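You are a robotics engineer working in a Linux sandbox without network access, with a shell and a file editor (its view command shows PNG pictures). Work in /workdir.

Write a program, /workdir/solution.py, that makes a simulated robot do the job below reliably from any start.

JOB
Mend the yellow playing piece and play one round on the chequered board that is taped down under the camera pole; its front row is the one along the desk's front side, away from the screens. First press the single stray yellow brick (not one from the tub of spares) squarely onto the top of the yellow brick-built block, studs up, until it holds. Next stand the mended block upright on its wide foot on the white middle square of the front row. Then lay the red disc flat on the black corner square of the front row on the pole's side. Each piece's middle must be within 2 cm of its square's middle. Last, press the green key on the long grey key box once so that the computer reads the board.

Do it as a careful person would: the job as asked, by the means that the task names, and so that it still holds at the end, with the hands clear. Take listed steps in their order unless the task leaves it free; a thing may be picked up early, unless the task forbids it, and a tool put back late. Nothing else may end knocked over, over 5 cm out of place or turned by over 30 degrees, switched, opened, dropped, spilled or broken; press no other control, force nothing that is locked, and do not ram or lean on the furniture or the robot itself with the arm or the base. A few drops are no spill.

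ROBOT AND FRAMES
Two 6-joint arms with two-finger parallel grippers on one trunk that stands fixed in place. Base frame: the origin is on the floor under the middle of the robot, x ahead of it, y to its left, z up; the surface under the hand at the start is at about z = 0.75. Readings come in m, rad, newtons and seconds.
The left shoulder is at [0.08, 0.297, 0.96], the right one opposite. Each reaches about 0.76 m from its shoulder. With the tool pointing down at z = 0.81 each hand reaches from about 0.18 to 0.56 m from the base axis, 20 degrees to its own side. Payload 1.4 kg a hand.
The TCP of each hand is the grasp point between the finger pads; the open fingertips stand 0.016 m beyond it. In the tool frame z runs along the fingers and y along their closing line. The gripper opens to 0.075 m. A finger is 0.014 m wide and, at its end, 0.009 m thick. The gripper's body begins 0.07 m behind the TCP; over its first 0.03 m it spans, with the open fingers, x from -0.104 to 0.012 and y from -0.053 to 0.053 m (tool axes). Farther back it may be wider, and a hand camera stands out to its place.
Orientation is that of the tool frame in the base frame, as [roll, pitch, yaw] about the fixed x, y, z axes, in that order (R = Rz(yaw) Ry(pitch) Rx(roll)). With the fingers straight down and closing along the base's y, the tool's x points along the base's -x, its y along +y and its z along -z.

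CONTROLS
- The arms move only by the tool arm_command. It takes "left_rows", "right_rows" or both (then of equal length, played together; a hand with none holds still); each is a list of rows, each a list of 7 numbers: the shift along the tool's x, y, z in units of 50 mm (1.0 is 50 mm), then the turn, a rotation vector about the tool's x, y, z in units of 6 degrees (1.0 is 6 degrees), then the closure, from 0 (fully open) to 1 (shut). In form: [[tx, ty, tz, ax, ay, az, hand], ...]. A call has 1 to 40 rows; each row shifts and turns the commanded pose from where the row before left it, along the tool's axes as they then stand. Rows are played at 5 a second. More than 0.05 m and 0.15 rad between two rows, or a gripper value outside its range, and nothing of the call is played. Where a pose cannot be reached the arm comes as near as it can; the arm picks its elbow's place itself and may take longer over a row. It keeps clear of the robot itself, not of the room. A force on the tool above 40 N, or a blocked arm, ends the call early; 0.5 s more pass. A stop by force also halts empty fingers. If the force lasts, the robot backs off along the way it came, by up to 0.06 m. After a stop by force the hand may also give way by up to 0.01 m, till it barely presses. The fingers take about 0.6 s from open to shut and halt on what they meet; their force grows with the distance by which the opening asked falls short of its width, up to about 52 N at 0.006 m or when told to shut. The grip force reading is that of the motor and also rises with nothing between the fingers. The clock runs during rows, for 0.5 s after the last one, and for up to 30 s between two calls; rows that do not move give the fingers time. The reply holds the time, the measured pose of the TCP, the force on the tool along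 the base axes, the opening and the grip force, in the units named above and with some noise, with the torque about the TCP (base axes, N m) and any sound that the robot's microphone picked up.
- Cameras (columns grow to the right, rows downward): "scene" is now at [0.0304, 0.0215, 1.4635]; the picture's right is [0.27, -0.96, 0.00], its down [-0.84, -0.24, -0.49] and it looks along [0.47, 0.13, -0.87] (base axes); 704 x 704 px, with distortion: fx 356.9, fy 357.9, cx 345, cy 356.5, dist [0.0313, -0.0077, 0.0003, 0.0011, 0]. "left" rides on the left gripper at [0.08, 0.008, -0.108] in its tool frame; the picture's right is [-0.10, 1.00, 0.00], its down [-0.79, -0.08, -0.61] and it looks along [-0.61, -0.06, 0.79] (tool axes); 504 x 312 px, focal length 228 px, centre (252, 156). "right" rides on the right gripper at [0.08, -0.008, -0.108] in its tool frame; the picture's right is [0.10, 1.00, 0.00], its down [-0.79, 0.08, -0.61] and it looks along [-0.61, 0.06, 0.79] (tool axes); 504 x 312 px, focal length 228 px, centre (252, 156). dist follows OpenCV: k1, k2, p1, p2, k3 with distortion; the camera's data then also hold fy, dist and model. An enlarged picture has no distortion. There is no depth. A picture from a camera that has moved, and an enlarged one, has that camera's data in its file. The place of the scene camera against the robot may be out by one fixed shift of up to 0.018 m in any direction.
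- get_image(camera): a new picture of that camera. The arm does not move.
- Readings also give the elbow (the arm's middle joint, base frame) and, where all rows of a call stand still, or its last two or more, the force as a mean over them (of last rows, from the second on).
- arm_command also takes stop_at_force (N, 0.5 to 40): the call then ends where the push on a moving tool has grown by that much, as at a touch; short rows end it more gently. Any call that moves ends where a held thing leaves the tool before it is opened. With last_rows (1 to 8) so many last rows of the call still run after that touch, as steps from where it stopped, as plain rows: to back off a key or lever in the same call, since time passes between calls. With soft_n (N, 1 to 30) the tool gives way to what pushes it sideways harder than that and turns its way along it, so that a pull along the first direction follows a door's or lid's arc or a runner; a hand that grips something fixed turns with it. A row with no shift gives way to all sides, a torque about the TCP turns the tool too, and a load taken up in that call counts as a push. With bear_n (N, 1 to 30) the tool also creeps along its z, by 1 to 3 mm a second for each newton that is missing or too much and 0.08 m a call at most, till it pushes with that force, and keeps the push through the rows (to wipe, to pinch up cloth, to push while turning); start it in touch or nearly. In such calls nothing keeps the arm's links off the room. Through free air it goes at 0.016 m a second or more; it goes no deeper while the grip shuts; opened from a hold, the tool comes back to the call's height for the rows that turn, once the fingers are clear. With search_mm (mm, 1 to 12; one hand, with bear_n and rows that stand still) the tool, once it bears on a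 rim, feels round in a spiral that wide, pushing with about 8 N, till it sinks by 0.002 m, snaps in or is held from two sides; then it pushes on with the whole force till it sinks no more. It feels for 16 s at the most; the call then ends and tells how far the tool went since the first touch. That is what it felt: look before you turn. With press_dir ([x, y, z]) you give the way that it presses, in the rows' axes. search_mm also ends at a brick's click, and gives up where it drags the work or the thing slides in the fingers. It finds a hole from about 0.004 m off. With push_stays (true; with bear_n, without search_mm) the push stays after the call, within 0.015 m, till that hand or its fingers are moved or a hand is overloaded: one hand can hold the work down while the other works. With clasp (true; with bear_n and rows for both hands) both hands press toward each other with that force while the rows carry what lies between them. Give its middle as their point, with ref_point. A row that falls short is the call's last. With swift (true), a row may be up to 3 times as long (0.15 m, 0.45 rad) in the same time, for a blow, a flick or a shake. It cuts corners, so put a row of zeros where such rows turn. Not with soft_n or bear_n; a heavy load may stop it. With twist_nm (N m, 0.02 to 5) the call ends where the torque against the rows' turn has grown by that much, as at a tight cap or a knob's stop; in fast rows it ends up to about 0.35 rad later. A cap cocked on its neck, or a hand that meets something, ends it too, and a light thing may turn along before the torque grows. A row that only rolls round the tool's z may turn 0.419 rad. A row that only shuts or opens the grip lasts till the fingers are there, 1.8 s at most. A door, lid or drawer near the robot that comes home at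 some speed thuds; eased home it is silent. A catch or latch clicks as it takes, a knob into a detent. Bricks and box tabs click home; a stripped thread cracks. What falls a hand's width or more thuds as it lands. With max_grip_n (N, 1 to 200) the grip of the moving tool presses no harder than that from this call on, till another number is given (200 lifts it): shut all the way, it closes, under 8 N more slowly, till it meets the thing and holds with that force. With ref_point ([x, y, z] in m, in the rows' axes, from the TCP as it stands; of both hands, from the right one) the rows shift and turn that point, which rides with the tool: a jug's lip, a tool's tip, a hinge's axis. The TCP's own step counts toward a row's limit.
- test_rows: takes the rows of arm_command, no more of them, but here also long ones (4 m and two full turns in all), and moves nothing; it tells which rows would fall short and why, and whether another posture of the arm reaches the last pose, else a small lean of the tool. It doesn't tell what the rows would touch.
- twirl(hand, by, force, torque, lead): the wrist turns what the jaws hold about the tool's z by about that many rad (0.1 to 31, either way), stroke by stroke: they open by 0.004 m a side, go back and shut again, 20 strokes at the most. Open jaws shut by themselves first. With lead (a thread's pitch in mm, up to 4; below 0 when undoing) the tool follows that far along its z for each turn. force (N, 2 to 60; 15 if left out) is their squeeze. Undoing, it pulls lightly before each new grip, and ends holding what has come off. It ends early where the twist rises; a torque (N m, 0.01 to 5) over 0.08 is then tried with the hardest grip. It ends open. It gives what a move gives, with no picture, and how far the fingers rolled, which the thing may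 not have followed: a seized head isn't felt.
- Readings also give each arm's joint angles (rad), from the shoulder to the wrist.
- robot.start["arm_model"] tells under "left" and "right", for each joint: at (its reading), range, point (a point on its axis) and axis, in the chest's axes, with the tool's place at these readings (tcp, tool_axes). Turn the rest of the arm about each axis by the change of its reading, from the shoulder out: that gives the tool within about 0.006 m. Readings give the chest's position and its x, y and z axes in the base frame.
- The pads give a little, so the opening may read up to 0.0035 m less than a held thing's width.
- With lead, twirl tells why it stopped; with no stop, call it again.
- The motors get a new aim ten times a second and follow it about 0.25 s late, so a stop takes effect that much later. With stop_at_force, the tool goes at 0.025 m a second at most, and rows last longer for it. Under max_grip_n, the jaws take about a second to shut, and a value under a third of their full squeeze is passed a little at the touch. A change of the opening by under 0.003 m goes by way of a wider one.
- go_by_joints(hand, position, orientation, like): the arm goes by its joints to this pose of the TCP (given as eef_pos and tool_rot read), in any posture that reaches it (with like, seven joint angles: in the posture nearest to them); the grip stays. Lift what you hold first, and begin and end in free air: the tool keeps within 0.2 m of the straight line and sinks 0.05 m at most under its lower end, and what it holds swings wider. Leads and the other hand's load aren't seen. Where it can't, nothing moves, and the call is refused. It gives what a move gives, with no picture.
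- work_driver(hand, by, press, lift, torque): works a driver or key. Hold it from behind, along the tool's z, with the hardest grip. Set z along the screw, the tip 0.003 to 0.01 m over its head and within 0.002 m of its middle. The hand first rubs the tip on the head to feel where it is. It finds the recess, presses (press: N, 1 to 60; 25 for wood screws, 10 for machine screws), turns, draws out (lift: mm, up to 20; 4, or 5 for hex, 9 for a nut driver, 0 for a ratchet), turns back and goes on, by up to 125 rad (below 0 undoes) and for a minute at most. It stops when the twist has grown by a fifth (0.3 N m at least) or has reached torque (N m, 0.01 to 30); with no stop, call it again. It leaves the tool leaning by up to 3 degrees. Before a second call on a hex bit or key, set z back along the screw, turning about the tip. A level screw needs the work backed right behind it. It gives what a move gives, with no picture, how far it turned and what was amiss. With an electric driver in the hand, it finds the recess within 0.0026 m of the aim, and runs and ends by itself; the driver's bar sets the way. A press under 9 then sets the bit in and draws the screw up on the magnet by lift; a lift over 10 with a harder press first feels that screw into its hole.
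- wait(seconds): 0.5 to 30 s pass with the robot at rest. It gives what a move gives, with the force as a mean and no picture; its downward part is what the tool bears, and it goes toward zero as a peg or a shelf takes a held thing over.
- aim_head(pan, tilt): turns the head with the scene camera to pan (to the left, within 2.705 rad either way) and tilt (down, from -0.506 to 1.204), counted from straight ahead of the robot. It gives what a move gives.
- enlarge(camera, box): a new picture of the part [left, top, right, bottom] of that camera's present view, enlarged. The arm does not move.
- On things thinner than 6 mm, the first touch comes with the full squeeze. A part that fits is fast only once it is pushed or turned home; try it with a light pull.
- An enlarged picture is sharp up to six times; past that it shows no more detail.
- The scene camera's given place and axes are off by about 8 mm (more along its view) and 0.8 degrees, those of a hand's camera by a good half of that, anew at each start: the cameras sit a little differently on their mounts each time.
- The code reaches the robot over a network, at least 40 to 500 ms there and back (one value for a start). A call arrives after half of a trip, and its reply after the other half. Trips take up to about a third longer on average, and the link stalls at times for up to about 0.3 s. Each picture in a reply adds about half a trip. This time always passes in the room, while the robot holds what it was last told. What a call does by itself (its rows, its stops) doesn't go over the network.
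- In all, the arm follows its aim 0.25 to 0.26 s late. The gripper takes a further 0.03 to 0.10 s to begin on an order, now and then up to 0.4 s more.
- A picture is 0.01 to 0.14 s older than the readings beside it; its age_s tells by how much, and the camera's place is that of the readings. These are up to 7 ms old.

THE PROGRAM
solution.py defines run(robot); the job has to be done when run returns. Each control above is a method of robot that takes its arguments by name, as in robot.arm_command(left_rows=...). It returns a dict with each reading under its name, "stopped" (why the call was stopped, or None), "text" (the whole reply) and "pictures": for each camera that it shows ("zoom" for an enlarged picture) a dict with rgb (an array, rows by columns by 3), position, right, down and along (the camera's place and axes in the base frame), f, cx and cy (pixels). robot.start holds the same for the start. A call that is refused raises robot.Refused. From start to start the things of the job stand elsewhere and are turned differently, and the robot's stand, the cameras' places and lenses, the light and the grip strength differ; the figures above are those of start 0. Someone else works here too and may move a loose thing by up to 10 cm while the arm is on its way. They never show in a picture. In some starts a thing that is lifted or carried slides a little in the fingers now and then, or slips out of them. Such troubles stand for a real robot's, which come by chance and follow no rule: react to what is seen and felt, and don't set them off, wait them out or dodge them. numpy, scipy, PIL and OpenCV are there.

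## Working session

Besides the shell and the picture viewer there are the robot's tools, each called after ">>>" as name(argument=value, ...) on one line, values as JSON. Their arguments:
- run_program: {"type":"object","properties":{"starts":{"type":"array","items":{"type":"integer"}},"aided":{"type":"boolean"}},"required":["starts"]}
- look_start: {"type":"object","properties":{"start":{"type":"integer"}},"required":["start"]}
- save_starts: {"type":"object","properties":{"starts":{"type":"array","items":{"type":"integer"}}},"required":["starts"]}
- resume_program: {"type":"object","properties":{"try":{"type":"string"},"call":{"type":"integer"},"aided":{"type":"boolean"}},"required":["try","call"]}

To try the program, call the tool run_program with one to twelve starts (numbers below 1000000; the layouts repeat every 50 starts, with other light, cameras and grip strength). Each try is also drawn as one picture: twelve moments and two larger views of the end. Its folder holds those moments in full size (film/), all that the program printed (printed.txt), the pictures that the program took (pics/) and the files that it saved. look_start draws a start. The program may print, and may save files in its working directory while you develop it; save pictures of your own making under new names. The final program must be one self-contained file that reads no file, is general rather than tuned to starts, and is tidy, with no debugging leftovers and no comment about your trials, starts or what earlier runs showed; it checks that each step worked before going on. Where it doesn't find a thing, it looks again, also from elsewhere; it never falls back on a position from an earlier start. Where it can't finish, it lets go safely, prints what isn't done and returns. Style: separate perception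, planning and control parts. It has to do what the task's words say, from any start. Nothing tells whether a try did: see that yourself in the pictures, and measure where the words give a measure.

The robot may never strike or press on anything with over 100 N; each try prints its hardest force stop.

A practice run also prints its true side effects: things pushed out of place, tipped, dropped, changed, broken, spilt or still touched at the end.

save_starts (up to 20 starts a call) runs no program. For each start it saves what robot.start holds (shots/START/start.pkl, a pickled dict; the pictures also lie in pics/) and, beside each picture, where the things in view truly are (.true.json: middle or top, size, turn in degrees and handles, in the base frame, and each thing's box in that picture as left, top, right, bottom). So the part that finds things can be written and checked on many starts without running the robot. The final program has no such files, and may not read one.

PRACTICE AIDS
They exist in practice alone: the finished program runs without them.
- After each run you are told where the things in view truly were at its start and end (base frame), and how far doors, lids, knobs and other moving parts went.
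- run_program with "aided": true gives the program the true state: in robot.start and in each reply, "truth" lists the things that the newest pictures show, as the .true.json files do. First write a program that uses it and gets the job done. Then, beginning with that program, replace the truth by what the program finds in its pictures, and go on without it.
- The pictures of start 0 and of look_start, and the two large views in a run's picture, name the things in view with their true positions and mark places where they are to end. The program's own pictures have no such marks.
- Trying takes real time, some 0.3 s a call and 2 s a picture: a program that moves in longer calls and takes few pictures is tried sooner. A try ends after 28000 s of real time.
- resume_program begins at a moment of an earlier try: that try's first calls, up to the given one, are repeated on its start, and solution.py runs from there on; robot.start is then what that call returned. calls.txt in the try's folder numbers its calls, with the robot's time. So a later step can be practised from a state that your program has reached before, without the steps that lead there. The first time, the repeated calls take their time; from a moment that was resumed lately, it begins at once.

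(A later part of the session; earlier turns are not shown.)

>>> run_program(starts=[24,6,41,5,11,13,29,47,49,15,44,3])

```text
start 24: the program ran to its end; ended at 350 s after 239 calls; force stops 0; side effects: none; picture: runs/066_start24/film.png
truly, at the start (base frame, m): middle brick middle [0.451, 0.239, 0.774], turned -158.0 degrees; block middle [0.448, 0.247, 0.755], turned -158.0 degrees; front centre square top [0.666, -0.012, 0.753], turned -135.0 degrees; disc middle [0.267, -0.077, 0.753], turned -61.0 degrees; front right square top [0.625, -0.053, 0.753], turned -135.0 degrees; read key middle [0.463, -0.242, 0.782], slid to -0.0 (shut 0.0, open 0.002); hint key middle [0.439, -0.266, 0.781], slid to -0.0 (shut 0.0, open 0.002); new key middle [0.415, -0.291, 0.781], slid to -0.0 (shut 0.0, open 0.002); save key middle [0.391, -0.315, 0.781], slid to -0.0 (shut 0.0, open 0.002); key box middle [0.407, -0.293, 0.765], turned -135.0 degrees; level dial middle [0.359, -0.344, 0.788], turned to 0.0 degrees (shut 0.0, open 70.0); lower brick middle [0.451, 0.239, 0.764], turned -158.0 degrees; camera lead middle [0.589, -0.343, 1.079]; foot brick middle [0.454, 0.232, 0.755], turned -158.0 degrees; piece tray middle [0.276, -0.467, 0.761], turned -135.0 degrees; top brick middle [0.566, 0.184, 0.755], turned -135.0 degrees
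truly, at the end (base frame, m): middle brick middle [0.456, 0.253, 0.774], turned -154.0 degrees; block middle [0.453, 0.26, 0.755], turned -154.0 degrees; front centre square top [0.666, -0.012, 0.753], turned -135.0 degrees; disc middle [0.267, -0.077, 0.753], turned -61.0 degrees; front right square top [0.625, -0.053, 0.753], turned -135.0 degrees; read key middle [0.463, -0.242, 0.782], slid to -0.0 (shut 0.0, open 0.002); level dial middle [0.359, -0.344, 0.788], turned to 0.0 degrees (shut 0.0, open 70.0); piece tray middle [0.276, -0.467, 0.761], turned -135.0 degrees; save key middle [0.391, -0.315, 0.781], slid to -0.0 (shut 0.0, open 0.002); new key middle [0.415, -0.291, 0.781], slid to -0.0 (shut 0.0, open 0.002); key box middle [0.407, -0.293, 0.765], turned -135.0 degrees; hint key middle [0.439, -0.266, 0.781], slid to -0.0 (shut 0.0, open 0.002); top brick middle [0.456, 0.253, 0.784], turned -154.0 degrees; lower brick middle [0.456, 0.253, 0.764], turned -154.0 degrees; spare brick middle [0.439, -0.526, 0.759], turned -45.0 degrees; spare brick middle [0.455, -0.51, 0.759], turned -40.0 degrees
truly, parts that move: read key slides from 0 (shut) to 2 (open) mm: -0 at the start, -0 to -0 on the way, -0 at the end; hint key slides from 0 (shut) to 2 (open) mm: -0 at the start, -0 to -0 on the way, -0 at the end; new key slides from 0 (shut) to 2 (open) mm: -0 at the start, -0 to -0 on the way, -0 at the end; save key slides from 0 (shut) to 2 (open) mm: -0 at the start, -0 to -0 on the way, -0 at the end; level dial turns from 0 (shut) to 70 (open) degrees: 0 at the start, 0 to 0 on the way, 0 at the end
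SCENARIO stop@24
Setback: the brick sits so deep in the fingers that their tips reach the block
t311 press<press snap 
Setback: stop after mending
Not done: stand the block on its square; lay the disc on its square

start 6: the program ran to its end; ended at 198 s after 150 calls; force stops 0; side effects: none; picture: runs/066_start6/film.png
truly, at the start (base frame, m): middle brick middle [0.364, 0.082, 0.774], turned 55.0 degrees; block middle [0.371, 0.077, 0.755], turned 55.0 degrees; front centre square top [0.579, 0.063, 0.753], turned -90.0 degrees; disc middle [0.333, -0.03, 0.753], turned 42.0 degrees; front right square top [0.579, 0.005, 0.753], turned -90.0 degrees; read key middle [0.599, -0.244, 0.782], slid to -0.0 (shut 0.0, open 0.002); lower brick middle [0.364, 0.082, 0.764], turned 55.0 degrees; foot brick middle [0.357, 0.086, 0.755], turned 55.0 degrees; top brick middle [0.37, 0.13, 0.755], turned -90.0 degrees; hint key middle [0.599, -0.278, 0.781], slid to -0.0 (shut 0.0, open 0.002); new key middle [0.599, -0.312, 0.781], slid to -0.0 (shut 0.0, open 0.002); key box middle [0.595, -0.32, 0.765], turned -90.0 degrees; save key middle [0.599, -0.346, 0.781], slid to -0.0 (shut 0.0, open 0.002); level dial middle [0.597, -0.39, 0.788], turned to 0.0 degrees (shut 0.0, open 70.0); camera shutter middle [0.623, 0.041, 1.225], slid to 0.022 (shut 0.0, open 0.022); camera lead middle [0.759, -0.226, 1.079]
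truly, at the end (base frame, m): middle brick middle [0.354, 0.078, 0.774], turned 60.0 degrees; block middle [0.361, 0.074, 0.755], turned 60.0 degrees; front centre square top [0.579, 0.063, 0.753], turned -90.0 degrees; disc middle [0.333, -0.03, 0.753], turned 42.0 degrees; front right square top [0.579, 0.005, 0.753], turned -90.0 degrees; read key middle [0.599, -0.244, 0.782], slid to -0.0 (shut 0.0, open 0.002); top brick middle [0.354, 0.078, 0.784], turned -120.0 degrees; lower brick middle [0.354, 0.078, 0.764], turned 60.0 degrees; foot brick middle [0.347, 0.082, 0.755], turned 60.0 degrees; level dial middle [0.597, -0.39, 0.788], turned to 0.0 degrees (shut 0.0, open 70.0); save key middle [0.599, -0.346, 0.781], slid to -0.0 (shut 0.0, open 0.002); new key middle [0.599, -0.312, 0.781], slid to -0.0 (shut 0.0, open 0.002); key box middle [0.595, -0.32, 0.765], turned -90.0 degrees; hint key middle [0.599, -0.278, 0.781], slid to -0.0 (shut 0.0, open 0.002); white wire middle [0.6, 0.4, 0.754]; red wire middle [0.639, 0.418, 0.754]
truly, parts that move: read key slides from 0 (shut) to 2 (open) mm: -0 at the start, -0 to -0 on the way, -0 at the end; hint key slides from 0 (shut) to 2 (open) mm: -0 at the start, -0 to -0 on the way, -0 at the end; new key slides from 0 (shut) to 2 (open) mm: -0 at the start, -0 to -0 on the way, -0 at the end; save key slides from 0 (shut) to 2 (open) mm: -0 at the start, -0 to -0 on the way, -0 at the end; level dial turns from 0 (shut) to 70 (open) degrees: 0 at the start, 0 to 0 on the way, 0 at the end; camera shutter slides from 0 (shut) to 22 (open) mm: 22 at the start, 22 to 22 on the way, 22 at the end
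SCENARIO stop@6
t160 press<press snap 
Setback: stop after mending
Not done: stand the block on its square; lay the disc on its square

start 41: the program ran to its end; ended at 105 s after 81 calls; force stops 0; side effects: none; picture: runs/066_start41/film.png
truly, at the start (base frame, m): middle brick middle [0.344, 0.124, 0.774], turned 134.0 degrees; front centre square top [0.529, 0.113, 0.753], turned -90.0 degrees; disc middle [0.266, -0.148, 0.753], turned -159.0 degrees; front right square top [0.529, 0.055, 0.753], turned -90.0 degrees; read key middle [0.549, -0.194, 0.782], slid to -0.0 (shut 0.0, open 0.002); lower brick middle [0.344, 0.124, 0.764], turned 134.0 degrees; foot brick middle [0.338, 0.118, 0.755], turned 134.0 degrees; top brick middle [0.32, 0.18, 0.755], turned -90.0 degrees; hint key middle [0.549, -0.228, 0.781], slid to -0.0 (shut 0.0, open 0.002); new key middle [0.549, -0.262, 0.781], slid to -0.0 (shut 0.0, open 0.002); camera shutter middle [0.573, 0.091, 1.225], slid to 0.022 (shut 0.0, open 0.022); key box middle [0.545, -0.27, 0.765], turned -90.0 degrees; save key middle [0.549, -0.296, 0.781], slid to -0.0 (shut 0.0, open 0.002); level dial middle [0.547, -0.34, 0.788], turned to 0.0 degrees (shut 0.0, open 70.0); camera lead middle [0.709, -0.176, 1.079]
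truly, at the end (base frame, m): middle brick middle [0.348, 0.121, 0.774], turned 134.0 degrees; block middle [0.354, 0.127, 0.755], turned 134.0 degrees; front centre square top [0.529, 0.113, 0.753], turned -90.0 degrees; disc middle [0.266, -0.148, 0.753], turned -159.0 degrees; front right square top [0.529, 0.055, 0.753], turned -90.0 degrees; read key middle [0.549, -0.194, 0.782], slid to -0.0 (shut 0.0, open 0.002); top brick middle [0.348, 0.121, 0.784], turned -46.0 degrees; lower brick middle [0.348, 0.121, 0.764], turned 134.0 degrees; level dial middle [0.547, -0.34, 0.788], turned to 0.0 degrees (shut 0.0, open 70.0); foot brick middle [0.342, 0.116, 0.755], turned 134.0 degrees; save key middle [0.549, -0.296, 0.781], slid to -0.0 (shut 0.0, open 0.002); new key middle [0.549, -0.262, 0.781], slid to -0.0 (shut 0.0, open 0.002); key box middle [0.545, -0.27, 0.765], turned -90.0 degrees; white wire middle [0.55, 0.45, 0.754]; hint key middle [0.549, -0.228, 0.781], slid to -0.0 (shut 0.0, open 0.002); piece tray middle [0.575, -0.485, 0.761], turned -90.0 degrees
truly, parts that move: read key slides from 0 (shut) to 2 (open) mm: -0 at the start, -0 to -0 on the way, -0 at the end; hint key slides from 0 (shut) to 2 (open) mm: -0 at the start, -0 to -0 on the way, -0 at the end; new key slides from 0 (shut) to 2 (open) mm: -0 at the start, -0 to -0 on the way, -0 at the end; camera shutter slides from 0 (shut) to 22 (open) mm: 22 at the start, 22 to 22 on the way, 22 at the end; save key slides from 0 (shut) to 2 (open) mm: -0 at the start, -0 to -0 on the way, -0 at the end; level dial turns from 0 (shut) to 70 (open) degrees: 0 at the start, 0 to 0 on the way, 0 at the end
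SCENARIO stop@41
t68 press<press snap 
Setback: stop after mending
Not done: stand the block on its square; lay the disc on its square

start 5: the program ran to its end; ended at 335 s after 247 calls; force stops 0; side effects: none; picture: runs/066_start5/film.png
truly, at the start (base frame, m): middle brick middle [0.449, 0.004, 0.774], turned -139.0 degrees; block middle [0.444, 0.01, 0.755], turned -139.0 degrees; front centre square top [0.579, 0.113, 0.753], turned -90.0 degrees; disc middle [0.425, -0.07, 0.753], turned 62.0 degrees; front right square top [0.579, 0.055, 0.753], turned -90.0 degrees; read key middle [0.599, -0.194, 0.782], slid to -0.0 (shut 0.0, open 0.002); lower brick middle [0.449, 0.004, 0.764], turned -139.0 degrees; foot brick middle [0.454, -0.002, 0.755], turned -139.0 degrees; top brick middle [0.37, 0.18, 0.755], turned -90.0 degrees; hint key middle [0.599, -0.228, 0.781], slid to -0.0 (shut 0.0, open 0.002); key box middle [0.595, -0.27, 0.765], turned -90.0 degrees; level dial middle [0.597, -0.34, 0.788], turned to 0.0 degrees (shut 0.0, open 70.0); camera lead middle [0.759, -0.176, 1.079]; camera shutter middle [0.623, 0.091, 1.225], slid to 0.022 (shut 0.0, open 0.022)
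truly, at the end (base frame, m): middle brick middle [0.456, 0.003, 0.774], turned -139.0 degrees; block middle [0.451, 0.009, 0.755], turned -139.0 degrees; front centre square top [0.579, 0.113, 0.753], turned -90.0 degrees; disc middle [0.425, -0.07, 0.753], turned 62.0 degrees; front right square top [0.579, 0.055, 0.753], turned -90.0 degrees; read key middle [0.599, -0.194, 0.782], slid to -0.0 (shut 0.0, open 0.002); level dial middle [0.597, -0.34, 0.788], turned to 0.0 degrees (shut 0.0, open 70.0); save key middle [0.599, -0.296, 0.781], slid to -0.0 (shut 0.0, open 0.002); new key middle [0.599, -0.262, 0.781], slid to -0.0 (shut 0.0, open 0.002); key box middle [0.595, -0.27, 0.765], turned -90.0 degrees; white wire middle [0.6, 0.45, 0.754]; hint key middle [0.599, -0.228, 0.781], slid to -0.0 (shut 0.0, open 0.002); piece tray middle [0.625, -0.485, 0.761], turned -90.0 degrees; red wire middle [0.639, 0.468, 0.754]
truly, parts that move: read key slides from 0 (shut) to 2 (open) mm: -0 at the start, -0 to -0 on the way, -0 at the end; hint key slides from 0 (shut) to 2 (open) mm: -0 at the start, -0 to -0 on the way, -0 at the end; level dial turns from 0 (shut) to 70 (open) degrees: 0 at the start, 0 to 0 on the way, 0 at the end; camera shutter slides from 0 (shut) to 22 (open) mm: 22 at the start, 22 to 22 on the way, 22 at the end; save key slides from 0 (shut) to 2 (open) mm: -0 at the start, -0 to -0 on the way, -0 at the end; new key slides from 0 (shut) to 2 (open) mm: -0 at the start, -0 to -0 on the way, -0 at the end
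SCENARIO deaf+stop@5
t89 press<press snap 
INJECT deaf
t115 press<press pop 
Setback: stop after mending
Not done: stand the block on its square; lay the disc on its square

start 11: the program ran to its end; ended at 179 s after 128 calls; force stops 0; side effects: none; picture: runs/066_start11/film.png
truly, at the start (base frame, m): middle brick middle [0.448, 0.105, 0.774], turned -102.0 degrees; block middle [0.44, 0.107, 0.755], turned -102.0 degrees; front centre square top [0.666, -0.012, 0.753], turned -135.0 degrees; disc middle [0.316, 0.076, 0.753], turned 5.0 degrees; front right square top [0.625, -0.053, 0.753], turned -135.0 degrees; read key middle [0.463, -0.243, 0.782], slid to -0.0 (shut 0.0, open 0.002); hint key middle [0.439, -0.267, 0.781], slid to -0.0 (shut 0.0, open 0.002); lower brick middle [0.448, 0.105, 0.764], turned -102.0 degrees; new key middle [0.415, -0.291, 0.781], slid to -0.0 (shut 0.0, open 0.002); foot brick middle [0.455, 0.104, 0.755], turned -102.0 degrees; save key middle [0.391, -0.315, 0.781], slid to -0.0 (shut 0.0, open 0.002); key box middle [0.407, -0.293, 0.765], turned -135.0 degrees; level dial middle [0.359, -0.344, 0.788], turned to 0.0 degrees (shut 0.0, open 70.0); top brick middle [0.566, 0.184, 0.755], turned -135.0 degrees; camera lead middle [0.589, -0.343, 1.079]; piece tray middle [0.276, -0.467, 0.761], turned -135.0 degrees
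truly, at the end (base frame, m): middle brick middle [0.566, 0.183, 0.774], turned -136.0 degrees; block middle [0.56, 0.188, 0.755], turned -136.0 degrees; front centre square top [0.666, -0.012, 0.753], turned -135.0 degrees; disc middle [0.316, 0.076, 0.753], turned 5.0 degrees; front right square top [0.625, -0.053, 0.753], turned -135.0 degrees; read key middle [0.463, -0.243, 0.782], slid to -0.0 (shut 0.0, open 0.002); level dial middle [0.359, -0.344, 0.788], turned to 0.0 degrees (shut 0.0, open 70.0); piece tray middle [0.276, -0.467, 0.761], turned -135.0 degrees; save key middle [0.391, -0.315, 0.781], slid to -0.0 (shut 0.0, open 0.002); new key middle [0.415, -0.291, 0.781], slid to -0.0 (shut 0.0, open 0.002); key box middle [0.407, -0.293, 0.765], turned -135.0 degrees; hint key middle [0.439, -0.267, 0.781], slid to -0.0 (shut 0.0, open 0.002); spare brick middle [0.439, -0.526, 0.759], turned -45.0 degrees; spare brick middle [0.455, -0.51, 0.759], turned -40.0 degrees; spare brick middle [0.471, -0.495, 0.759], turned -40.0 degrees; kitchen scale middle [0.141, -0.594, 0.759], turned -135.0 degrees
truly, parts that move: read key slides from 0 (shut) to 2 (open) mm: -0 at the start, -0 to -0 on the way, -0 at the end; hint key slides from 0 (shut) to 2 (open) mm: -0 at the start, -0 to -0 on the way, -0 at the end; new key slides from 0 (shut) to 2 (open) mm: -0 at the start, -0 to -0 on the way, -0 at the end; save key slides from 0 (shut) to 2 (open) mm: -0 at the start, -0 to -0 on the way, -0 at the end; level dial turns from 0 (shut) to 70 (open) degrees: 0 at the start, 0 to 0 on the way, 0 at the end
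SCENARIO hang+stop@11
t77 press<press snap 
INJECT hang
Setback: injected
Setback: stop after mending
Not done: stand the block on its square; lay the disc on its square

start 13: the program ran to its end; ended at 150 s after 111 calls; force stops 0; side effects: none; picture: runs/066_start13/film.png
truly, at the start (base frame, m): middle brick middle [0.227, 0.104, 0.774], turned -56.0 degrees; block middle [0.22, 0.099, 0.755], turned -56.0 degrees; front centre square top [0.529, 0.063, 0.753], turned -90.0 degrees; disc middle [0.219, -0.104, 0.753], turned 74.0 degrees; front right square top [0.529, 0.005, 0.753], turned -90.0 degrees; read key middle [0.549, -0.244, 0.782], slid to -0.0 (shut 0.0, open 0.002); top brick middle [0.32, 0.13, 0.755], turned -90.0 degrees; lower brick middle [0.227, 0.104, 0.764], turned -56.0 degrees; foot brick middle [0.234, 0.108, 0.755], turned -56.0 degrees; hint key middle [0.549, -0.278, 0.781], slid to -0.0 (shut 0.0, open 0.002); new key middle [0.549, -0.312, 0.781], slid to -0.0 (shut 0.0, open 0.002); camera shutter middle [0.573, 0.041, 1.225], slid to 0.022 (shut 0.0, open 0.022); key box middle [0.545, -0.32, 0.765], turned -90.0 degrees; save key middle [0.549, -0.346, 0.781], slid to -0.0 (shut 0.0, open 0.002); level dial middle [0.547, -0.39, 0.788], turned to 0.0 degrees (shut 0.0, open 70.0); white wire middle [0.55, 0.4, 0.754]
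truly, at the end (base frame, m): middle brick middle [0.221, 0.109, 0.774], turned -56.0 degrees; block middle [0.215, 0.104, 0.755], turned -56.0 degrees; front centre square top [0.529, 0.063, 0.753], turned -90.0 degrees; disc middle [0.219, -0.104, 0.753], turned 74.0 degrees; front right square top [0.529, 0.005, 0.753], turned -90.0 degrees; read key middle [0.549, -0.244, 0.782], slid to -0.0 (shut 0.0, open 0.002); top brick middle [0.221, 0.109, 0.784], turned -56.0 degrees; lower brick middle [0.221, 0.109, 0.764], turned -56.0 degrees; level dial middle [0.547, -0.39, 0.788], turned to 0.0 degrees (shut 0.0, open 70.0); save key middle [0.549, -0.346, 0.781], slid to -0.0 (shut 0.0, open 0.002); new key middle [0.549, -0.312, 0.781], slid to -0.0 (shut 0.0, open 0.002); key box middle [0.545, -0.32, 0.765], turned -90.0 degrees; white wire middle [0.55, 0.4, 0.754]; hint key middle [0.549, -0.278, 0.781], slid to -0.0 (shut 0.0, open 0.002); red wire middle [0.589, 0.418, 0.754]; piece tray middle [0.575, -0.535, 0.761], turned -90.0 degrees
truly, parts that move: read key slides from 0 (shut) to 2 (open) mm: -0 at the start, -0 to -0 on the way, -0 at the end; hint key slides from 0 (shut) to 2 (open) mm: -0 at the start, -0 to -0 on the way, -0 at the end; new key slides from 0 (shut) to 2 (open) mm: -0 at the start, -0 to -0 on the way, -0 at the end; camera shutter slides from 0 (shut) to 22 (open) mm: 22 at the start, 22 to 22 on the way, 22 at the end; save key slides from 0 (shut) to 2 (open) mm: -0 at the start, -0 to -0 on the way, -0 at the end; level dial turns from 0 (shut) to 70 (open) degrees: 0 at the start, 0 to 0 on the way, 0 at the end
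SCENARIO loose+stop@13
INJECT loose
Setback: injected
t114 press<press snap 
Setback: stop after mending
Not done: stand the block on its square; lay the disc on its square

start 29: the program ran to its end; ended at 122 s after 82 calls; force stops 0; side effects: none; picture: runs/066_start29/film.png
truly, at the start (base frame, m): middle brick middle [0.305, 0.049, 0.774], turned -67.0 degrees; block middle [0.298, 0.046, 0.755], turned -67.0 degrees; front centre square top [0.529, 0.163, 0.753], turned -90.0 degrees; disc middle [0.365, -0.055, 0.753], turned 123.0 degrees; front right square top [0.529, 0.105, 0.753], turned -90.0 degrees; read key middle [0.549, -0.144, 0.782], slid to -0.0 (shut 0.0, open 0.002); top brick middle [0.32, 0.23, 0.755], turned -90.0 degrees; lower brick middle [0.305, 0.049, 0.764], turned -67.0 degrees; foot brick middle [0.312, 0.052, 0.755], turned -67.0 degrees; hint key middle [0.549, -0.178, 0.781], slid to -0.0 (shut 0.0, open 0.002); new key middle [0.549, -0.212, 0.781], slid to -0.0 (shut 0.0, open 0.002); key box middle [0.545, -0.22, 0.765], turned -90.0 degrees; save key middle [0.549, -0.246, 0.781], slid to -0.0 (shut 0.0, open 0.002); level dial middle [0.547, -0.29, 0.788], turned to 0.0 degrees (shut 0.0, open 70.0); camera shutter middle [0.573, 0.141, 1.225], slid to 0.022 (shut 0.0, open 0.022); white wire middle [0.55, 0.5, 0.754]
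truly, at the end (base frame, m): middle brick middle [0.301, 0.05, 0.774], turned -67.0 degrees; block middle [0.294, 0.047, 0.755], turned -67.0 degrees; front centre square top [0.529, 0.163, 0.753], turned -90.0 degrees; disc middle [0.365, -0.055, 0.753], turned 123.0 degrees; front right square top [0.529, 0.105, 0.753], turned -90.0 degrees; read key middle [0.549, -0.144, 0.782], slid to -0.0 (shut 0.0, open 0.002); level dial middle [0.547, -0.29, 0.788], turned to 0.0 degrees (shut 0.0, open 70.0); save key middle [0.549, -0.246, 0.781], slid to -0.0 (shut 0.0, open 0.002); white wire middle [0.55, 0.5, 0.754]; top brick middle [0.301, 0.05, 0.784], turned -67.0 degrees; new key middle [0.549, -0.212, 0.781], slid to -0.0 (shut 0.0, open 0.002); piece tray middle [0.575, -0.435, 0.761], turned -90.0 degrees; key box middle [0.545, -0.22, 0.765], turned -90.0 degrees; lower brick middle [0.301, 0.05, 0.764], turned -67.0 degrees; foot brick middle [0.308, 0.053, 0.755], turned -67.0 degrees; hint key middle [0.549, -0.178, 0.781], slid to -0.0 (shut 0.0, open 0.002)
truly, parts that move: read key slides from 0 (shut) to 2 (open) mm: -0 at the start, -0 to -0 on the way, -0 at the end; hint key slides from 0 (shut) to 2 (open) mm: -0 at the start, -0 to -0 on the way, -0 at the end; new key slides from 0 (shut) to 2 (open) mm: -0 at the start, -0 to -0 on the way, -0 at the end; save key slides from 0 (shut) to 2 (open) mm: -0 at the start, -0 to -0 on the way, -0 at the end; level dial turns from 0 (shut) to 70 (open) degrees: 0 at the start, 0 to 0 on the way, 0 at the end; camera shutter slides from 0 (shut) to 22 (open) mm: 22 at the start, 22 to 22 on the way, 22 at the end
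SCENARIO stop@29
t75 press<press snap 
Setback: stop after mending
Not done: stand the block on its square; lay the disc on its square

start 47: the program ran to its end; ended at 228 s after 153 calls; force stops 0; side effects: none; picture: runs/066_start47/film.png
truly, at the start (base frame, m): middle brick middle [0.385, 0.032, 0.776], turned -103.0 degrees; block middle [0.38, 0.034, 0.756], turned -103.0 degrees; front centre square top [0.479, 0.163, 0.753], turned -90.0 degrees; disc middle [0.348, -0.11, 0.753], turned -88.0 degrees; front right square top [0.479, 0.105, 0.753], turned -90.0 degrees; read key middle [0.499, -0.144, 0.782], slid to -0.0 (shut 0.0, open 0.002); top brick middle [0.27, 0.23, 0.755], turned -90.0 degrees; lower brick middle [0.386, 0.032, 0.767], turned -103.0 degrees; hint key middle [0.499, -0.178, 0.781], slid to -0.0 (shut 0.0, open 0.002); camera shutter middle [0.523, 0.141, 1.225], slid to 0.022 (shut 0.0, open 0.022); new key middle [0.499, -0.212, 0.781], slid to -0.0 (shut 0.0, open 0.002); key box middle [0.495, -0.22, 0.765], turned -90.0 degrees; save key middle [0.499, -0.246, 0.781], slid to -0.0 (shut 0.0, open 0.002); level dial middle [0.497, -0.29, 0.788], turned to 0.0 degrees (shut 0.0, open 70.0); camera lead middle [0.659, -0.126, 1.079]
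truly, at the end (base frame, m): middle brick middle [0.305, 0.11, 0.774], turned -98.0 degrees; block middle [0.297, 0.111, 0.755], turned -98.0 degrees; front centre square top [0.479, 0.163, 0.753], turned -90.0 degrees; disc middle [0.348, -0.11, 0.753], turned -88.0 degrees; front right square top [0.479, 0.105, 0.753], turned -90.0 degrees; read key middle [0.499, -0.144, 0.782], slid to -0.0 (shut 0.0, open 0.002); level dial middle [0.497, -0.29, 0.788], turned to 0.0 degrees (shut 0.0, open 70.0); save key middle [0.499, -0.246, 0.781], slid to -0.0 (shut 0.0, open 0.002); top brick middle [0.305, 0.11, 0.784], turned -98.0 degrees; white wire middle [0.5, 0.5, 0.754]; new key middle [0.499, -0.212, 0.781], slid to -0.0 (shut 0.0, open 0.002); lower brick middle [0.305, 0.11, 0.764], turned -98.0 degrees; key box middle [0.495, -0.22, 0.765], turned -90.0 degrees; piece tray middle [0.525, -0.435, 0.761], turned -90.0 degrees; foot brick middle [0.313, 0.109, 0.755], turned -98.0 degrees; hint key middle [0.499, -0.178, 0.781], slid to -0.0 (shut 0.0, open 0.002)
truly, parts that move: read key slides from 0 (shut) to 2 (open) mm: -0 at the start, -0 to -0 on the way, -0 at the end; hint key slides from 0 (shut) to 2 (open) mm: -0 at the start, -0 to -0 on the way, -0 at the end; camera shutter slides from 0 (shut) to 22 (open) mm: 22 at the start, 22 to 22 on the way, 22 at the end; new key slides from 0 (shut) to 2 (open) mm: -0 at the start, -0 to -0 on the way, -0 at the end; save key slides from 0 (shut) to 2 (open) mm: -0 at the start, -0 to -0 on the way, -0 at the end; level dial turns from 0 (shut) to 70 (open) degrees: 0 at the start, 0 to 0 on the way, 0 at the end
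SCENARIO stop@47
t188 press<press snap 
Setback: stop after mending
Not done: stand the block on its square; lay the disc on its square

start 49: the program ran to its end; ended at 102 s after 82 calls; force stops 0; side effects: none; picture: runs/066_start49/film.png
truly, at the start (base frame, m): middle brick middle [0.307, 0.034, 0.774], turned 153.0 degrees; block middle [0.311, 0.041, 0.755], turned 153.0 degrees; front centre square top [0.629, 0.113, 0.753], turned -90.0 degrees; disc middle [0.352, -0.169, 0.753], turned 18.0 degrees; front right square top [0.629, 0.055, 0.753], turned -90.0 degrees; read key middle [0.649, -0.194, 0.782], slid to -0.0 (shut 0.0, open 0.002); lower brick middle [0.307, 0.034, 0.764], turned 153.0 degrees; foot brick middle [0.303, 0.027, 0.755], turned 153.0 degrees; top brick middle [0.42, 0.18, 0.755], turned -90.0 degrees; hint key middle [0.649, -0.228, 0.781], slid to -0.0 (shut 0.0, open 0.002); new key middle [0.649, -0.262, 0.781], slid to -0.0 (shut 0.0, open 0.002); key box middle [0.645, -0.27, 0.765], turned -90.0 degrees; save key middle [0.649, -0.296, 0.781], slid to -0.0 (shut 0.0, open 0.002); level dial middle [0.647, -0.34, 0.788], turned to 0.0 degrees (shut 0.0, open 70.0)
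truly, at the end (base frame, m): middle brick middle [0.307, 0.034, 0.774], turned 154.0 degrees; block middle [0.31, 0.041, 0.755], turned 154.0 degrees; front centre square top [0.629, 0.113, 0.753], turned -90.0 degrees; disc middle [0.352, -0.169, 0.753], turned 18.0 degrees; front right square top [0.629, 0.055, 0.753], turned -90.0 degrees; read key middle [0.649, -0.194, 0.782], slid to -0.0 (shut 0.0, open 0.002); top brick middle [0.307, 0.034, 0.784], turned -26.0 degrees; lower brick middle [0.307, 0.034, 0.764], turned 154.0 degrees; foot brick middle [0.303, 0.027, 0.755], turned 154.0 degrees; level dial middle [0.647, -0.34, 0.788], turned to 0.0 degrees (shut 0.0, open 70.0); save key middle [0.649, -0.296, 0.781], slid to -0.0 (shut 0.0, open 0.002); new key middle [0.649, -0.262, 0.781], slid to -0.0 (shut 0.0, open 0.002); key box middle [0.645, -0.27, 0.765], turned -90.0 degrees; white wire middle [0.65, 0.45, 0.754]
truly, parts that move: read key slides from 0 (shut) to 2 (open) mm: -0 at the start, -0 to -0 on the way, -0 at the end; hint key slides from 0 (shut) to 2 (open) mm: -0 at the start, -0 to -0 on the way, -0 at the end; new key slides from 0 (shut) to 2 (open) mm: -0 at the start, -0 to -0 on the way, -0 at the end; save key slides from 0 (shut) to 2 (open) mm: -0 at the start, -0 to -0 on the way, -0 at the end; level dial turns from 0 (shut) to 70 (open) degrees: 0 at the start, 0 to 0 on the way, 0 at the end
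SCENARIO stop@49
t66 press<press snap 
Setback: stop after mending
Not done: stand the block on its square; lay the disc on its square

start 15: the program ran to its end; ended at 133 s after 93 calls; force stops 0; side effects: none; picture: runs/066_start15/film.png
truly, at the start (base frame, m): middle brick middle [0.372, 0.127, 0.774], turned 119.0 degrees; front centre square top [0.529, 0.113, 0.753], turned -90.0 degrees; disc middle [0.375, -0.155, 0.753], turned -13.0 degrees; front right square top [0.529, 0.055, 0.753], turned -90.0 degrees; read key middle [0.549, -0.194, 0.782], slid to -0.0 (shut 0.0, open 0.002); lower brick middle [0.372, 0.127, 0.764], turned 119.0 degrees; foot brick middle [0.365, 0.123, 0.755], turned 119.0 degrees; top brick middle [0.32, 0.18, 0.755], turned -90.0 degrees; hint key middle [0.549, -0.228, 0.781], slid to -0.0 (shut 0.0, open 0.002); new key middle [0.549, -0.262, 0.781], slid to -0.0 (shut 0.0, open 0.002); key box middle [0.545, -0.27, 0.765], turned -90.0 degrees; save key middle [0.549, -0.296, 0.781], slid to -0.0 (shut 0.0, open 0.002); level dial middle [0.547, -0.34, 0.788], turned to 0.0 degrees (shut 0.0, open 70.0); camera shutter middle [0.573, 0.091, 1.225], slid to 0.022 (shut 0.0, open 0.022); camera lead middle [0.709, -0.176, 1.079]
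truly, at the end (base frame, m): middle brick middle [0.372, 0.127, 0.774], turned 120.0 degrees; block middle [0.379, 0.131, 0.755], turned 120.0 degrees; front centre square top [0.529, 0.113, 0.753], turned -90.0 degrees; disc middle [0.375, -0.155, 0.753], turned -13.0 degrees; front right square top [0.529, 0.055, 0.753], turned -90.0 degrees; read key middle [0.549, -0.194, 0.782], slid to -0.0 (shut 0.0, open 0.002); top brick middle [0.372, 0.127, 0.784], turned -60.0 degrees; level dial middle [0.547, -0.34, 0.788], turned to 0.0 degrees (shut 0.0, open 70.0); lower brick middle [0.372, 0.127, 0.764], turned 120.0 degrees; save key middle [0.549, -0.296, 0.781], slid to -0.0 (shut 0.0, open 0.002); foot brick middle [0.365, 0.123, 0.755], turned 120.0 degrees; white wire middle [0.55, 0.45, 0.754]; new key middle [0.549, -0.262, 0.781], slid to -0.0 (shut 0.0, open 0.002); key box middle [0.545, -0.27, 0.765], turned -90.0 degrees; hint key middle [0.549, -0.228, 0.781], slid to -0.0 (shut 0.0, open 0.002); piece tray middle [0.575, -0.485, 0.761], turned -90.0 degrees
truly, parts that move: read key slides from 0 (shut) to 2 (open) mm: -0 at the start, -0 to -0 on the way, -0 at the end; hint key slides from 0 (shut) to 2 (open) mm: -0 at the start, -0 to -0 on the way, -0 at the end; new key slides from 0 (shut) to 2 (open) mm: -0 at the start, -0 to -0 on the way, -0 at the end; save key slides from 0 (shut) to 2 (open) mm: -0 at the start, -0 to -0 on the way, -0 at the end; level dial turns from 0 (shut) to 70 (open) degrees: 0 at the start, 0 to 0 on the way, 0 at the end; camera shutter slides from 0 (shut) to 22 (open) mm: 22 at the start, 22 to 22 on the way, 22 at the end
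SCENARIO stop@15
t97 press<press snap 
Setback: stop after mending
Not done: stand the block on its square; lay the disc on its square

start 44: the program ran to its end; ended at 186 s after 120 calls; force stops 0; side effects: none; picture: runs/066_start44/film.png
truly, at the start (base frame, m): middle brick middle [0.298, -0.034, 0.774], turned -157.0 degrees; block middle [0.295, -0.027, 0.755], turned -157.0 degrees; front centre square top [0.479, 0.113, 0.753], turned -90.0 degrees; disc middle [0.286, -0.099, 0.753], turned -65.0 degrees; front right square top [0.479, 0.055, 0.753], turned -90.0 degrees; read key middle [0.499, -0.194, 0.782], slid to -0.0 (shut 0.0, open 0.002); top brick middle [0.27, 0.18, 0.755], turned -90.0 degrees; lower brick middle [0.298, -0.034, 0.764], turned -157.0 degrees; foot brick middle [0.301, -0.041, 0.755], turned -157.0 degrees; hint key middle [0.499, -0.228, 0.781], slid to -0.0 (shut 0.0, open 0.002); new key middle [0.499, -0.262, 0.781], slid to -0.0 (shut 0.0, open 0.002); key box middle [0.495, -0.27, 0.765], turned -90.0 degrees; save key middle [0.499, -0.296, 0.781], slid to -0.0 (shut 0.0, open 0.002); camera shutter middle [0.523, 0.091, 1.225], slid to 0.022 (shut 0.0, open 0.022); level dial middle [0.497, -0.34, 0.788], turned to 0.0 degrees (shut 0.0, open 70.0); white wire middle [0.5, 0.45, 0.754]
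truly, at the end (base frame, m): middle brick middle [0.293, -0.024, 0.774], turned -158.0 degrees; block middle [0.29, -0.017, 0.755], turned -158.0 degrees; front centre square top [0.479, 0.113, 0.753], turned -90.0 degrees; disc middle [0.286, -0.099, 0.753], turned -65.0 degrees; front right square top [0.479, 0.055, 0.753], turned -90.0 degrees; read key middle [0.499, -0.194, 0.782], slid to -0.0 (shut 0.0, open 0.002); level dial middle [0.497, -0.34, 0.788], turned to 0.0 degrees (shut 0.0, open 70.0); save key middle [0.499, -0.296, 0.781], slid to -0.0 (shut 0.0, open 0.002); new key middle [0.499, -0.262, 0.781], slid to -0.0 (shut 0.0, open 0.002); white wire middle [0.5, 0.45, 0.754]; key box middle [0.495, -0.27, 0.765], turned -90.0 degrees; hint key middle [0.499, -0.228, 0.781], slid to -0.0 (shut 0.0, open 0.002); piece tray middle [0.525, -0.485, 0.761], turned -90.0 degrees; red wire middle [0.539, 0.468, 0.754]; top brick middle [0.293, -0.024, 0.784], turned 22.0 degrees; foot brick middle [0.296, -0.031, 0.755], turned -158.0 degrees
truly, parts that move: read key slides from 0 (shut) to 2 (open) mm: -0 at the start, -0 to -0 on the way, -0 at the end; hint key slides from 0 (shut) to 2 (open) mm: -0 at the start, -0 to -0 on the way, -0 at the end; new key slides from 0 (shut) to 2 (open) mm: -0 at the start, -0 to -0 on the way, -0 at the end; save key slides from 0 (shut) to 2 (open) mm: -0 at the start, -0 to -0 on the way, -0 at the end; camera shutter slides from 0 (shut) to 22 (open) mm: 22 at the start, 22 to 22 on the way, 22 at the end; level dial turns from 0 (shut) to 70 (open) degrees: 0 at the start, 0 to 0 on the way, 0 at the end
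SCENARIO stop@44
t147 press<press snap 
Setback: stop after mending
Not done: stand the block on its square; lay the disc on its square

start 3: the program ran to its end; ended at 111 s after 94 calls; force stops 0; side effects: none; picture: runs/066_start3/film.png
truly, at the start (base frame, m): middle brick middle [0.264, 0.198, 0.774], turned -85.0 degrees; block middle [0.256, 0.197, 0.755], turned -85.0 degrees; front centre square top [0.529, 0.163, 0.753], turned -90.0 degrees; disc middle [0.29, -0.208, 0.753], turned -113.0 degrees; front right square top [0.529, 0.105, 0.753], turned -90.0 degrees; read key middle [0.549, -0.144, 0.782], slid to -0.0 (shut 0.0, open 0.002); lower brick middle [0.264, 0.198, 0.764], turned -85.0 degrees; top brick middle [0.32, 0.23, 0.755], turned -90.0 degrees; foot brick middle [0.272, 0.199, 0.755], turned -85.0 degrees; camera shutter middle [0.573, 0.141, 1.225], slid to 0.022 (shut 0.0, open 0.022); hint key middle [0.549, -0.178, 0.781], slid to -0.0 (shut 0.0, open 0.002); new key middle [0.549, -0.212, 0.781], slid to -0.0 (shut 0.0, open 0.002); key box middle [0.545, -0.22, 0.765], turned -90.0 degrees; save key middle [0.549, -0.246, 0.781], slid to -0.0 (shut 0.0, open 0.002); level dial middle [0.547, -0.29, 0.788], turned to 0.0 degrees (shut 0.0, open 70.0); white wire middle [0.55, 0.5, 0.754]
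truly, at the end (base frame, m): middle brick middle [0.262, 0.204, 0.774], turned -85.0 degrees; block middle [0.254, 0.204, 0.755], turned -85.0 degrees; front centre square top [0.529, 0.163, 0.753], turned -90.0 degrees; disc middle [0.29, -0.208, 0.753], turned -113.0 degrees; front right square top [0.529, 0.105, 0.753], turned -90.0 degrees; read key middle [0.549, -0.144, 0.782], slid to -0.0 (shut 0.0, open 0.002); top brick middle [0.262, 0.204, 0.784], turned -85.0 degrees; lower brick middle [0.262, 0.204, 0.764], turned -85.0 degrees; foot brick middle [0.27, 0.205, 0.755], turned -85.0 degrees; level dial middle [0.547, -0.29, 0.788], turned to 0.0 degrees (shut 0.0, open 70.0); save key middle [0.549, -0.246, 0.781], slid to -0.0 (shut 0.0, open 0.002); white wire middle [0.55, 0.5, 0.754]; new key middle [0.549, -0.212, 0.781], slid to -0.0 (shut 0.0, open 0.002); key box middle [0.545, -0.22, 0.765], turned -90.0 degrees; piece tray middle [0.575, -0.435, 0.761], turned -90.0 degrees; hint key middle [0.549, -0.178, 0.781], slid to -0.0 (shut 0.0, open 0.002)
truly, parts that move: read key slides from 0 (shut) to 2 (open) mm: -0 at the start, -0 to -0 on the way, -0 at the end; camera shutter slides from 0 (shut) to 22 (open) mm: 22 at the start, 22 to 22 on the way, 22 at the end; hint key slides from 0 (shut) to 2 (open) mm: -0 at the start, -0 to -0 on the way, -0 at the end; new key slides from 0 (shut) to 2 (open) mm: -0 at the start, -0 to -0 on the way, -0 at the end; save key slides from 0 (shut) to 2 (open) mm: -0 at the start, -0 to -0 on the way, -0 at the end; level dial turns from 0 (shut) to 70 (open) degrees: 0 at the start, 0 to 0 on the way, 0 at the end
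SCENARIO stop@3
t76 press<press snap 
Setback: stop after mending
Not done: stand the block on its square; lay the disc on its square
```

```bash
cd /workdir; grep -n "press<\|PRINT\|gauge_hold \[\|track_piece\|plan_transfer\|gauge_seat \[" runs/066_start5/trace.txt | cut -c1-130 | sed -n 10,100p
```

```text
48: p22 track_piece e206 o0.94 up1.0 BLOCK 0.78 [447.8  -7.8 755.3  -2.6  -2.   41.7]
52:gauge_seat [ 0.1 -0.1  1.2  0.4  0.1 -0.5]
53:  m50 l press<press t66 [444.9  -4.1 800.2] F14.6 op30.4   
54:  m51 l press<press t69 [447.7  -6.2 804. ] F3.8 op30.4   
56:gauge_hold [ -4.2   0.4 -21.1  -0.   19.9  90. ]
59:gauge_hold [ -3.6   0.3 -21.9   0.   19.3  90. ]
60: p26 track_piece e225 o0.92 up1.0 BLOCK 0.79 [450.9  -9.5 756.5  -2.6  -2.1  41.9]
61: p26 track_piece e227 o0.91 up1.0 BLOCK 0.79 [450.9  -9.5 756.4  -2.7  -2.   41.9]
65: p27 track_piece e210 o0.94 up1.0 BLOCK 0.79 [449.4  -9.2 755.5  -2.6  -1.9  41.6]
68: p28 track_piece e222 o0.94 up1.0 BLOCK 0.81 [450.3  -9.7 755.8  -2.6  -2.   41.7]
72:gauge_seat [-0.1 -0.1  1.2  0.3 -0.6  0.3]
73:  m65 l press<press t89 [444.3  -5.2 799.9] F18.2 op30.4  snap 
74:  m66 l press<press t92 [446.3  -6.3 804.8] F1.0 op30.4   
75:PRINT INJECT deaf
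77:gauge_hold [ -4.3   0.4 -21.1   0.   20.   90. ]
80:gauge_hold [ -4.2   0.4 -21.1   0.   19.9  90. ]
81: p32 track_piece e217 o0.95 up1.0 BLOCK 0.80 [446.8  -5.6 765.1  -2.2  -1.7  41.9]
82: p32 track_piece e232 o0.95 up1.0 BLOCK 0.80 [446.8  -5.6 765.1  -2.2  -1.7  41.9]
96:  m84 l press<press t115 [444.7  -6.1 799.1] F21.3 op30.4  pop 
97:  m85 l press<press t118 [446.4  -6.9 805. ] F1.1 op30.4   
99:gauge_hold [ -4.3   0.4 -21.    0.   20.   90. ]
102:gauge_hold [ -4.2   0.4 -21.1   0.   19.8  90. ]
103: p35 track_piece e229 o0.95 up1.0 BLOCK 0.79 [445.4  -5.4 766.5  -0.9  -1.2  42. ]
104: p35 track_piece e228 o0.95 up1.0 BLOCK 0.79 [445.3  -5.4 766.5  -0.9  -1.2  42. ]
121:  m106 l press<press t146 [445.6  -7.1 799.3] F20.8 op30.4   
122:  m107 l press<press t149 [447.5  -8.6 804.7] F2.7 op30.4   
124:gauge_hold [ -4.2   0.4 -21.    0.   20.   90. ]
127:gauge_hold [ -4.2   0.4 -21.1   0.   20.   90. ]
128: p38 track_piece e237 o0.94 up1.0 BLOCK 0.80 [448.6  -8.9 768.2  -2.   -2.3  42.2]
129: p38 track_piece e227 o0.94 up1.0 BLOCK 0.80 [448.7  -9.  768.2  -2.   -2.3  42.2]
151:plan_transfer brick right m1.10 w16 hold [ 0.  14.8 -0. ] goal [327.8  58.5 750.    0.    0.   41. ]
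157: p46 track_piece e270 o0.94 up1.0 MENDED 0.76 [451.7   4.6 753.1   0.3  -0.8  41.8]
159: p47 track_piece e254 o0.94 up1.0 MENDED 0.76 [451.5   4.9 753.    0.3  -0.8  41.9]
163:gauge_hold [ -1.1   0.2 -20.6   0.   13.5  -0. ]
166:gauge_hold [ -2.    0.2 -19.4   0.   14.    0. ]
167: p50 track_piece e221 o0.89 up1.0 BLOCK 0.78 [448.3   1.1 766.1   0.1   0.2  41.8]
168: p50 track_piece e222 o0.89 up1.0 BLOCK 0.78 [448.3   1.1 766.1   0.2   0.2  41.8]
178:  m157 r press<press t219 [449.8   2.6 797.6] F15.1 op14.5   
179:  m158 r press<press t221 [450.8   3.3 801.4] F2.0 op14.5   
181:gauge_hold [ -1.2   0.2 -20.6   0.   13.6  -0. ]
184:gauge_hold [ -1.2   0.3 -20.5   0.   13.6   0. ]
185: p53 track_piece e217 o0.92 up1.0 BLOCK 0.78 [450.3   2.9 765.2  -0.5   0.2  41.8]
186: p53 track_piece e237 o0.93 up1.0 BLOCK 0.78 [450.5   3.1 765.1   0.3  -0.5  41.8]
200:  m176 r press<press t245 [450.7   3.3 797.2] F16.2 op14.5   
201:  m177 r press<press t248 [451.4   5.  801.3] F1.8 op14.5   
203:gauge_hold [ -1.2   0.2 -20.6   0.   13.7  -0. ]
206:gauge_hold [ -1.2   0.2 -20.5   0.   13.6  -0. ]
207: p56 track_piece e233 o0.92 up1.0 BLOCK 0.78 [450.2   3.3 764.3   0.1  -0.6  41.5]
208: p56 track_piece e240 o0.93 up1.0 BLOCK 0.77 [450.1   3.2 764.4  -0.7   0.1  41.5]
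222:  m195 r press<press t270 [450.5   4.9 797.2] F17.1 op14.5   
223:  m196 r press<press t273 [452.1   5.7 801.6] F1.9 op14.5   
225:gauge_hold [ -1.1   0.2 -20.6   0.   13.6  -0. ]
228:gauge_hold [ -1.7   0.2 -19.9  -0.   13.9  -0. ]
229: p59 track_piece e220 o0.92 up1.0 BLOCK 0.77 [449.5   3.4 764.5  -1.    0.1  41.4]
230: p59 track_piece e235 o0.92 up1.0 BLOCK 0.77 [449.5   3.4 764.5  -1.    0.1  41.4]
243:  m213 r press<press t296 [450.8   5.8 797.1] F19.0 op14.5   
244:  m214 r press<press t298 [452.1   6.5 801.4] F1.4 op14.5   
246:gauge_hold [ -1.2   0.2 -20.5   0.   13.7  -0. ]
249:gauge_hold [ -1.2   0.2 -20.5   0.   13.7  -0. ]
250: p62 track_piece e218 o0.93 up1.0 BLOCK 0.78 [451.    4.9 764.4  -1.   -0.1  41.2]
251: p62 track_piece e237 o0.93 up1.0 BLOCK 0.77 [451.    4.9 764.3  -1.   -0.1  41.2]
274:PRINT Setback: stop after mending
282:PRINT Not done: stand the block on its square; lay the disc on its square
```

```bash
cd /workdir; grep -n "press<\|PRINT\|gauge_hold \[\|plan_transfer\|gauge_seat \[" runs/066_start24/trace.txt | cut -c1-130;  grep -n "press<\|PRINT\|gauge_hold \[\|plan_transfer\|gauge_seat \[" runs/066_start6/trace.txt | cut -c1-130
```

```text
1:PRINT SCENARIO stop@24
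19:plan_transfer brick left m1.10 w32 hold [-0.  19.6 90. ] goal [449.6 252.8 778.8  -0.   -0.   21.7]
33:gauge_hold [ -3.5  -0.1 -18.9  -0.   22.6  90. ]
36:gauge_hold [ -3.5  -0.  -18.9  -0.   22.6  90. ]
41:gauge_hold [ -3.3  -0.  -19.1  -0.   22.6  90. ]
48:gauge_seat [ 0.5  0.5  1.2  0.2 -0.2 -0.2]
49:  m46 l press<press t68 [452.2 240.4 795.5] F16.4 op30.5   
50:  m47 l press<press t70 [454.2 238.6 799. ] F3.3 op30.5   
52:gauge_hold [ -4.1   0.  -18.1  -0.   22.9  90. ]
55:gauge_hold [ -3.5  -0.  -18.9  -0.   22.7  90. ]
58:PRINT Setback: the brick sits so deep in the fingers that their tips reach the block
110:plan_transfer brick left m1.07 w16 hold [-0.  28.6  0. ] goal [453.1 241.9 778.8  -0.   -0.   22.3]
123:gauge_hold [ -4.7   0.1 -21.3   0.   28.5  -0. ]
126:gauge_hold [ -4.7   0.1 -21.3   0.   28.4  -0. ]
131:gauge_hold [ -4.9   0.1 -21.1  -0.   28.4  -0. ]
140:gauge_seat [-1.6 -0.3  1.2 -0.1  0.5 -1.1]
143:gauge_hold [ -4.5   0.  -21.7   0.   28.3  -0. ]
150:gauge_seat [ 1.3 -1.4  1.2 -0.3  0.   0.3]
153:gauge_hold [ -4.7   0.1 -21.3   0.   28.4   0. ]
160:gauge_seat [ 1.3 -0.8  1.2 -0.2  0.  -0.2]
163:gauge_hold [ -5.3   0.1 -20.5   0.   28.5  -0. ]
172:gauge_seat [ 1.1  0.1  1.2 -0.3 -0.2 -0.1]
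175:gauge_hold [ -4.8   0.1 -21.3   0.   28.4  -0. ]
182:gauge_seat [-0.8 -0.4  1.2 -0.2  0.6 -1.1]
183:  m158 l press<press t236 [449.7 239.1 796.2] F18.4 op14.3   
184:  m159 l press<press t238 [453.5 239.6 800.4] F2.4 op14.3   
186:gauge_hold [ -4.1   0.  -19.9  -0.   28.6  -0. ]
189:gauge_hold [ -4.1   0.  -20.    0.   28.6  -0. ]
197:gauge_seat [ 0.9  0.3  1.2 -0.4 -0.2  0.4]
200:gauge_hold [ -4.1   0.1 -20.    0.   28.7  -0. ]
211:gauge_seat [ 0.1 -0.8  1.2 -0.9 -0.9 -4.1]
214:gauge_hold [ -3.2  -0.  -21.2   0.   28.4   0. ]
221:gauge_seat [ 0.  -0.5  1.2  0.  -0.1  1.9]
224:gauge_hold [ -4.3   0.1 -19.6   0.   28.8  -0. ]
231:gauge_seat [ 0.3 -0.5  1.3 -0.4 -1.  -3.3]
234:gauge_hold [ -2.7  -0.1 -21.9   0.   28.2   0. ]
243:gauge_seat [ 0.2 -0.3  1.2  0.1 -0.1  4.4]
246:gauge_hold [ -3.4  -0.  -20.9   0.   28.4   0. ]
255:gauge_seat [-0.2 -0.1  1.2  0.5  0.4 -0.3]
256:  m211 l press<press t311 [447.7 246.7 796.6] F20.1 op14.3  snap 
257:  m212 l press<press t314 [450.9 248.  800.3] F2.7 op14.3   
259:gauge_hold [ -4.6   0.1 -19.3   0.   28.9  -0. ]
262:gauge_hold [ -4.7   0.1 -19.2   0.   28.9  -0. ]
283:PRINT Setback: stop after mending
289:PRINT Not done: stand the block on its square; lay the disc on its square
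1:PRINT SCENARIO stop@6
16:plan_transfer brick left m1.07 w16 hold [ -0.   24.2 180. ] goal [373.1  78.2 778.8  -0.    0.   55.3]
31:gauge_hold [  -4.1   -0.3  -23.2    0.    24.5 -180. ]
34:gauge_hold [  -5.3   -0.3  -21.5    0.    24.7 -180. ]
40:gauge_hold [  -5.5   -0.3  -21.3   -0.    24.8 -180. ]
47:gauge_seat [-0.7 -1.   1.2  0.  -0.6  0.2]
51:gauge_hold [  -4.4   -0.4  -22.9   -0.    24.4 -180. ]
58:gauge_seat [ 1.1  0.1  1.2 -0.5 -0.8 -0.4]
61:gauge_hold [  -5.5   -0.3  -21.4   -0.    24.7 -180. ]
68:gauge_seat [-0.2  0.2  1.2 -0.1 -1.2 -0.2]
69:  m61 l press<press t79 [360.8  85.4 798.8] F15.4 op14.2   
70:  m62 l press<press t81 [360.7  83.3 800.6] F3.6 op14.2   
73:gauge_hold [ -5.5  -0.3 -21.4  -0.   24.6 180. ]
77:gauge_hold [  -5.4   -0.3  -21.5   -0.    24.7 -180. ]
85:gauge_seat [ 0.2  0.5  1.2  0.7 -1.7 -1.2]
86:  m71 l press<press t92 [360.5  85.4 798.5] F16.9 op14.2   
87:  m72 l press<press t94 [360.3  83.2 800.4] F4.2 op14.2   
90:gauge_hold [ -5.7  -0.3 -21.1  -0.   24.8 180. ]
94:gauge_hold [  -5.4   -0.3  -21.5   -0.    24.8 -180. ]
104:gauge_seat [ 0.1  0.2  1.2  0.4 -1.4 -0.1]
105:  m83 l press<press t108 [360.3  83.9 798.4] F18.0 op14.2   
106:  m84 l press<press t110 [360.9  82.2 800.4] F4.1 op14.2   
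109:gauge_hold [ -5.5  -0.3 -21.3  -0.   24.7 180. ]
113:gauge_hold [  -5.5   -0.3  -21.4   -0.    24.8 -180. ]
122:gauge_seat [-1.5  0.1  1.2 -0.4 -0.9  0.5]
125:gauge_hold [  -5.2   -0.3  -21.8   -0.    24.7 -180. ]
132:gauge_seat [-0.8  0.4  1.3  0.  -1.6 -0.4]
135:gauge_hold [  -5.1   -0.3  -21.9   -0.    24.7 -180. ]
149:gauge_seat [-1.7 -0.3  1.2  0.1 -0.1  0.9]
153:gauge_hold [  -5.4   -0.3  -21.5   -0.    24.8 -180. ]
160:gauge_seat [ 1.  -0.1  1.2  0.2 -0.3  0.3]
161:  m122 l press<press t160 [359.   82.6 799.2] F18.1 op14.2  snap 
162:  m123 l press<press t161 [359.1  81.  801. ] F3.9 op14.2   
164:gauge_hold [ -6.1  -0.2 -20.5  -0.   25.1 180. ]
167:gauge_hold [ -6.   -0.2 -20.6  -0.   25.1 180. ]
188:PRINT Setback: stop after mending
194:PRINT Not done: stand the block on its square; lay the disc on its square
```

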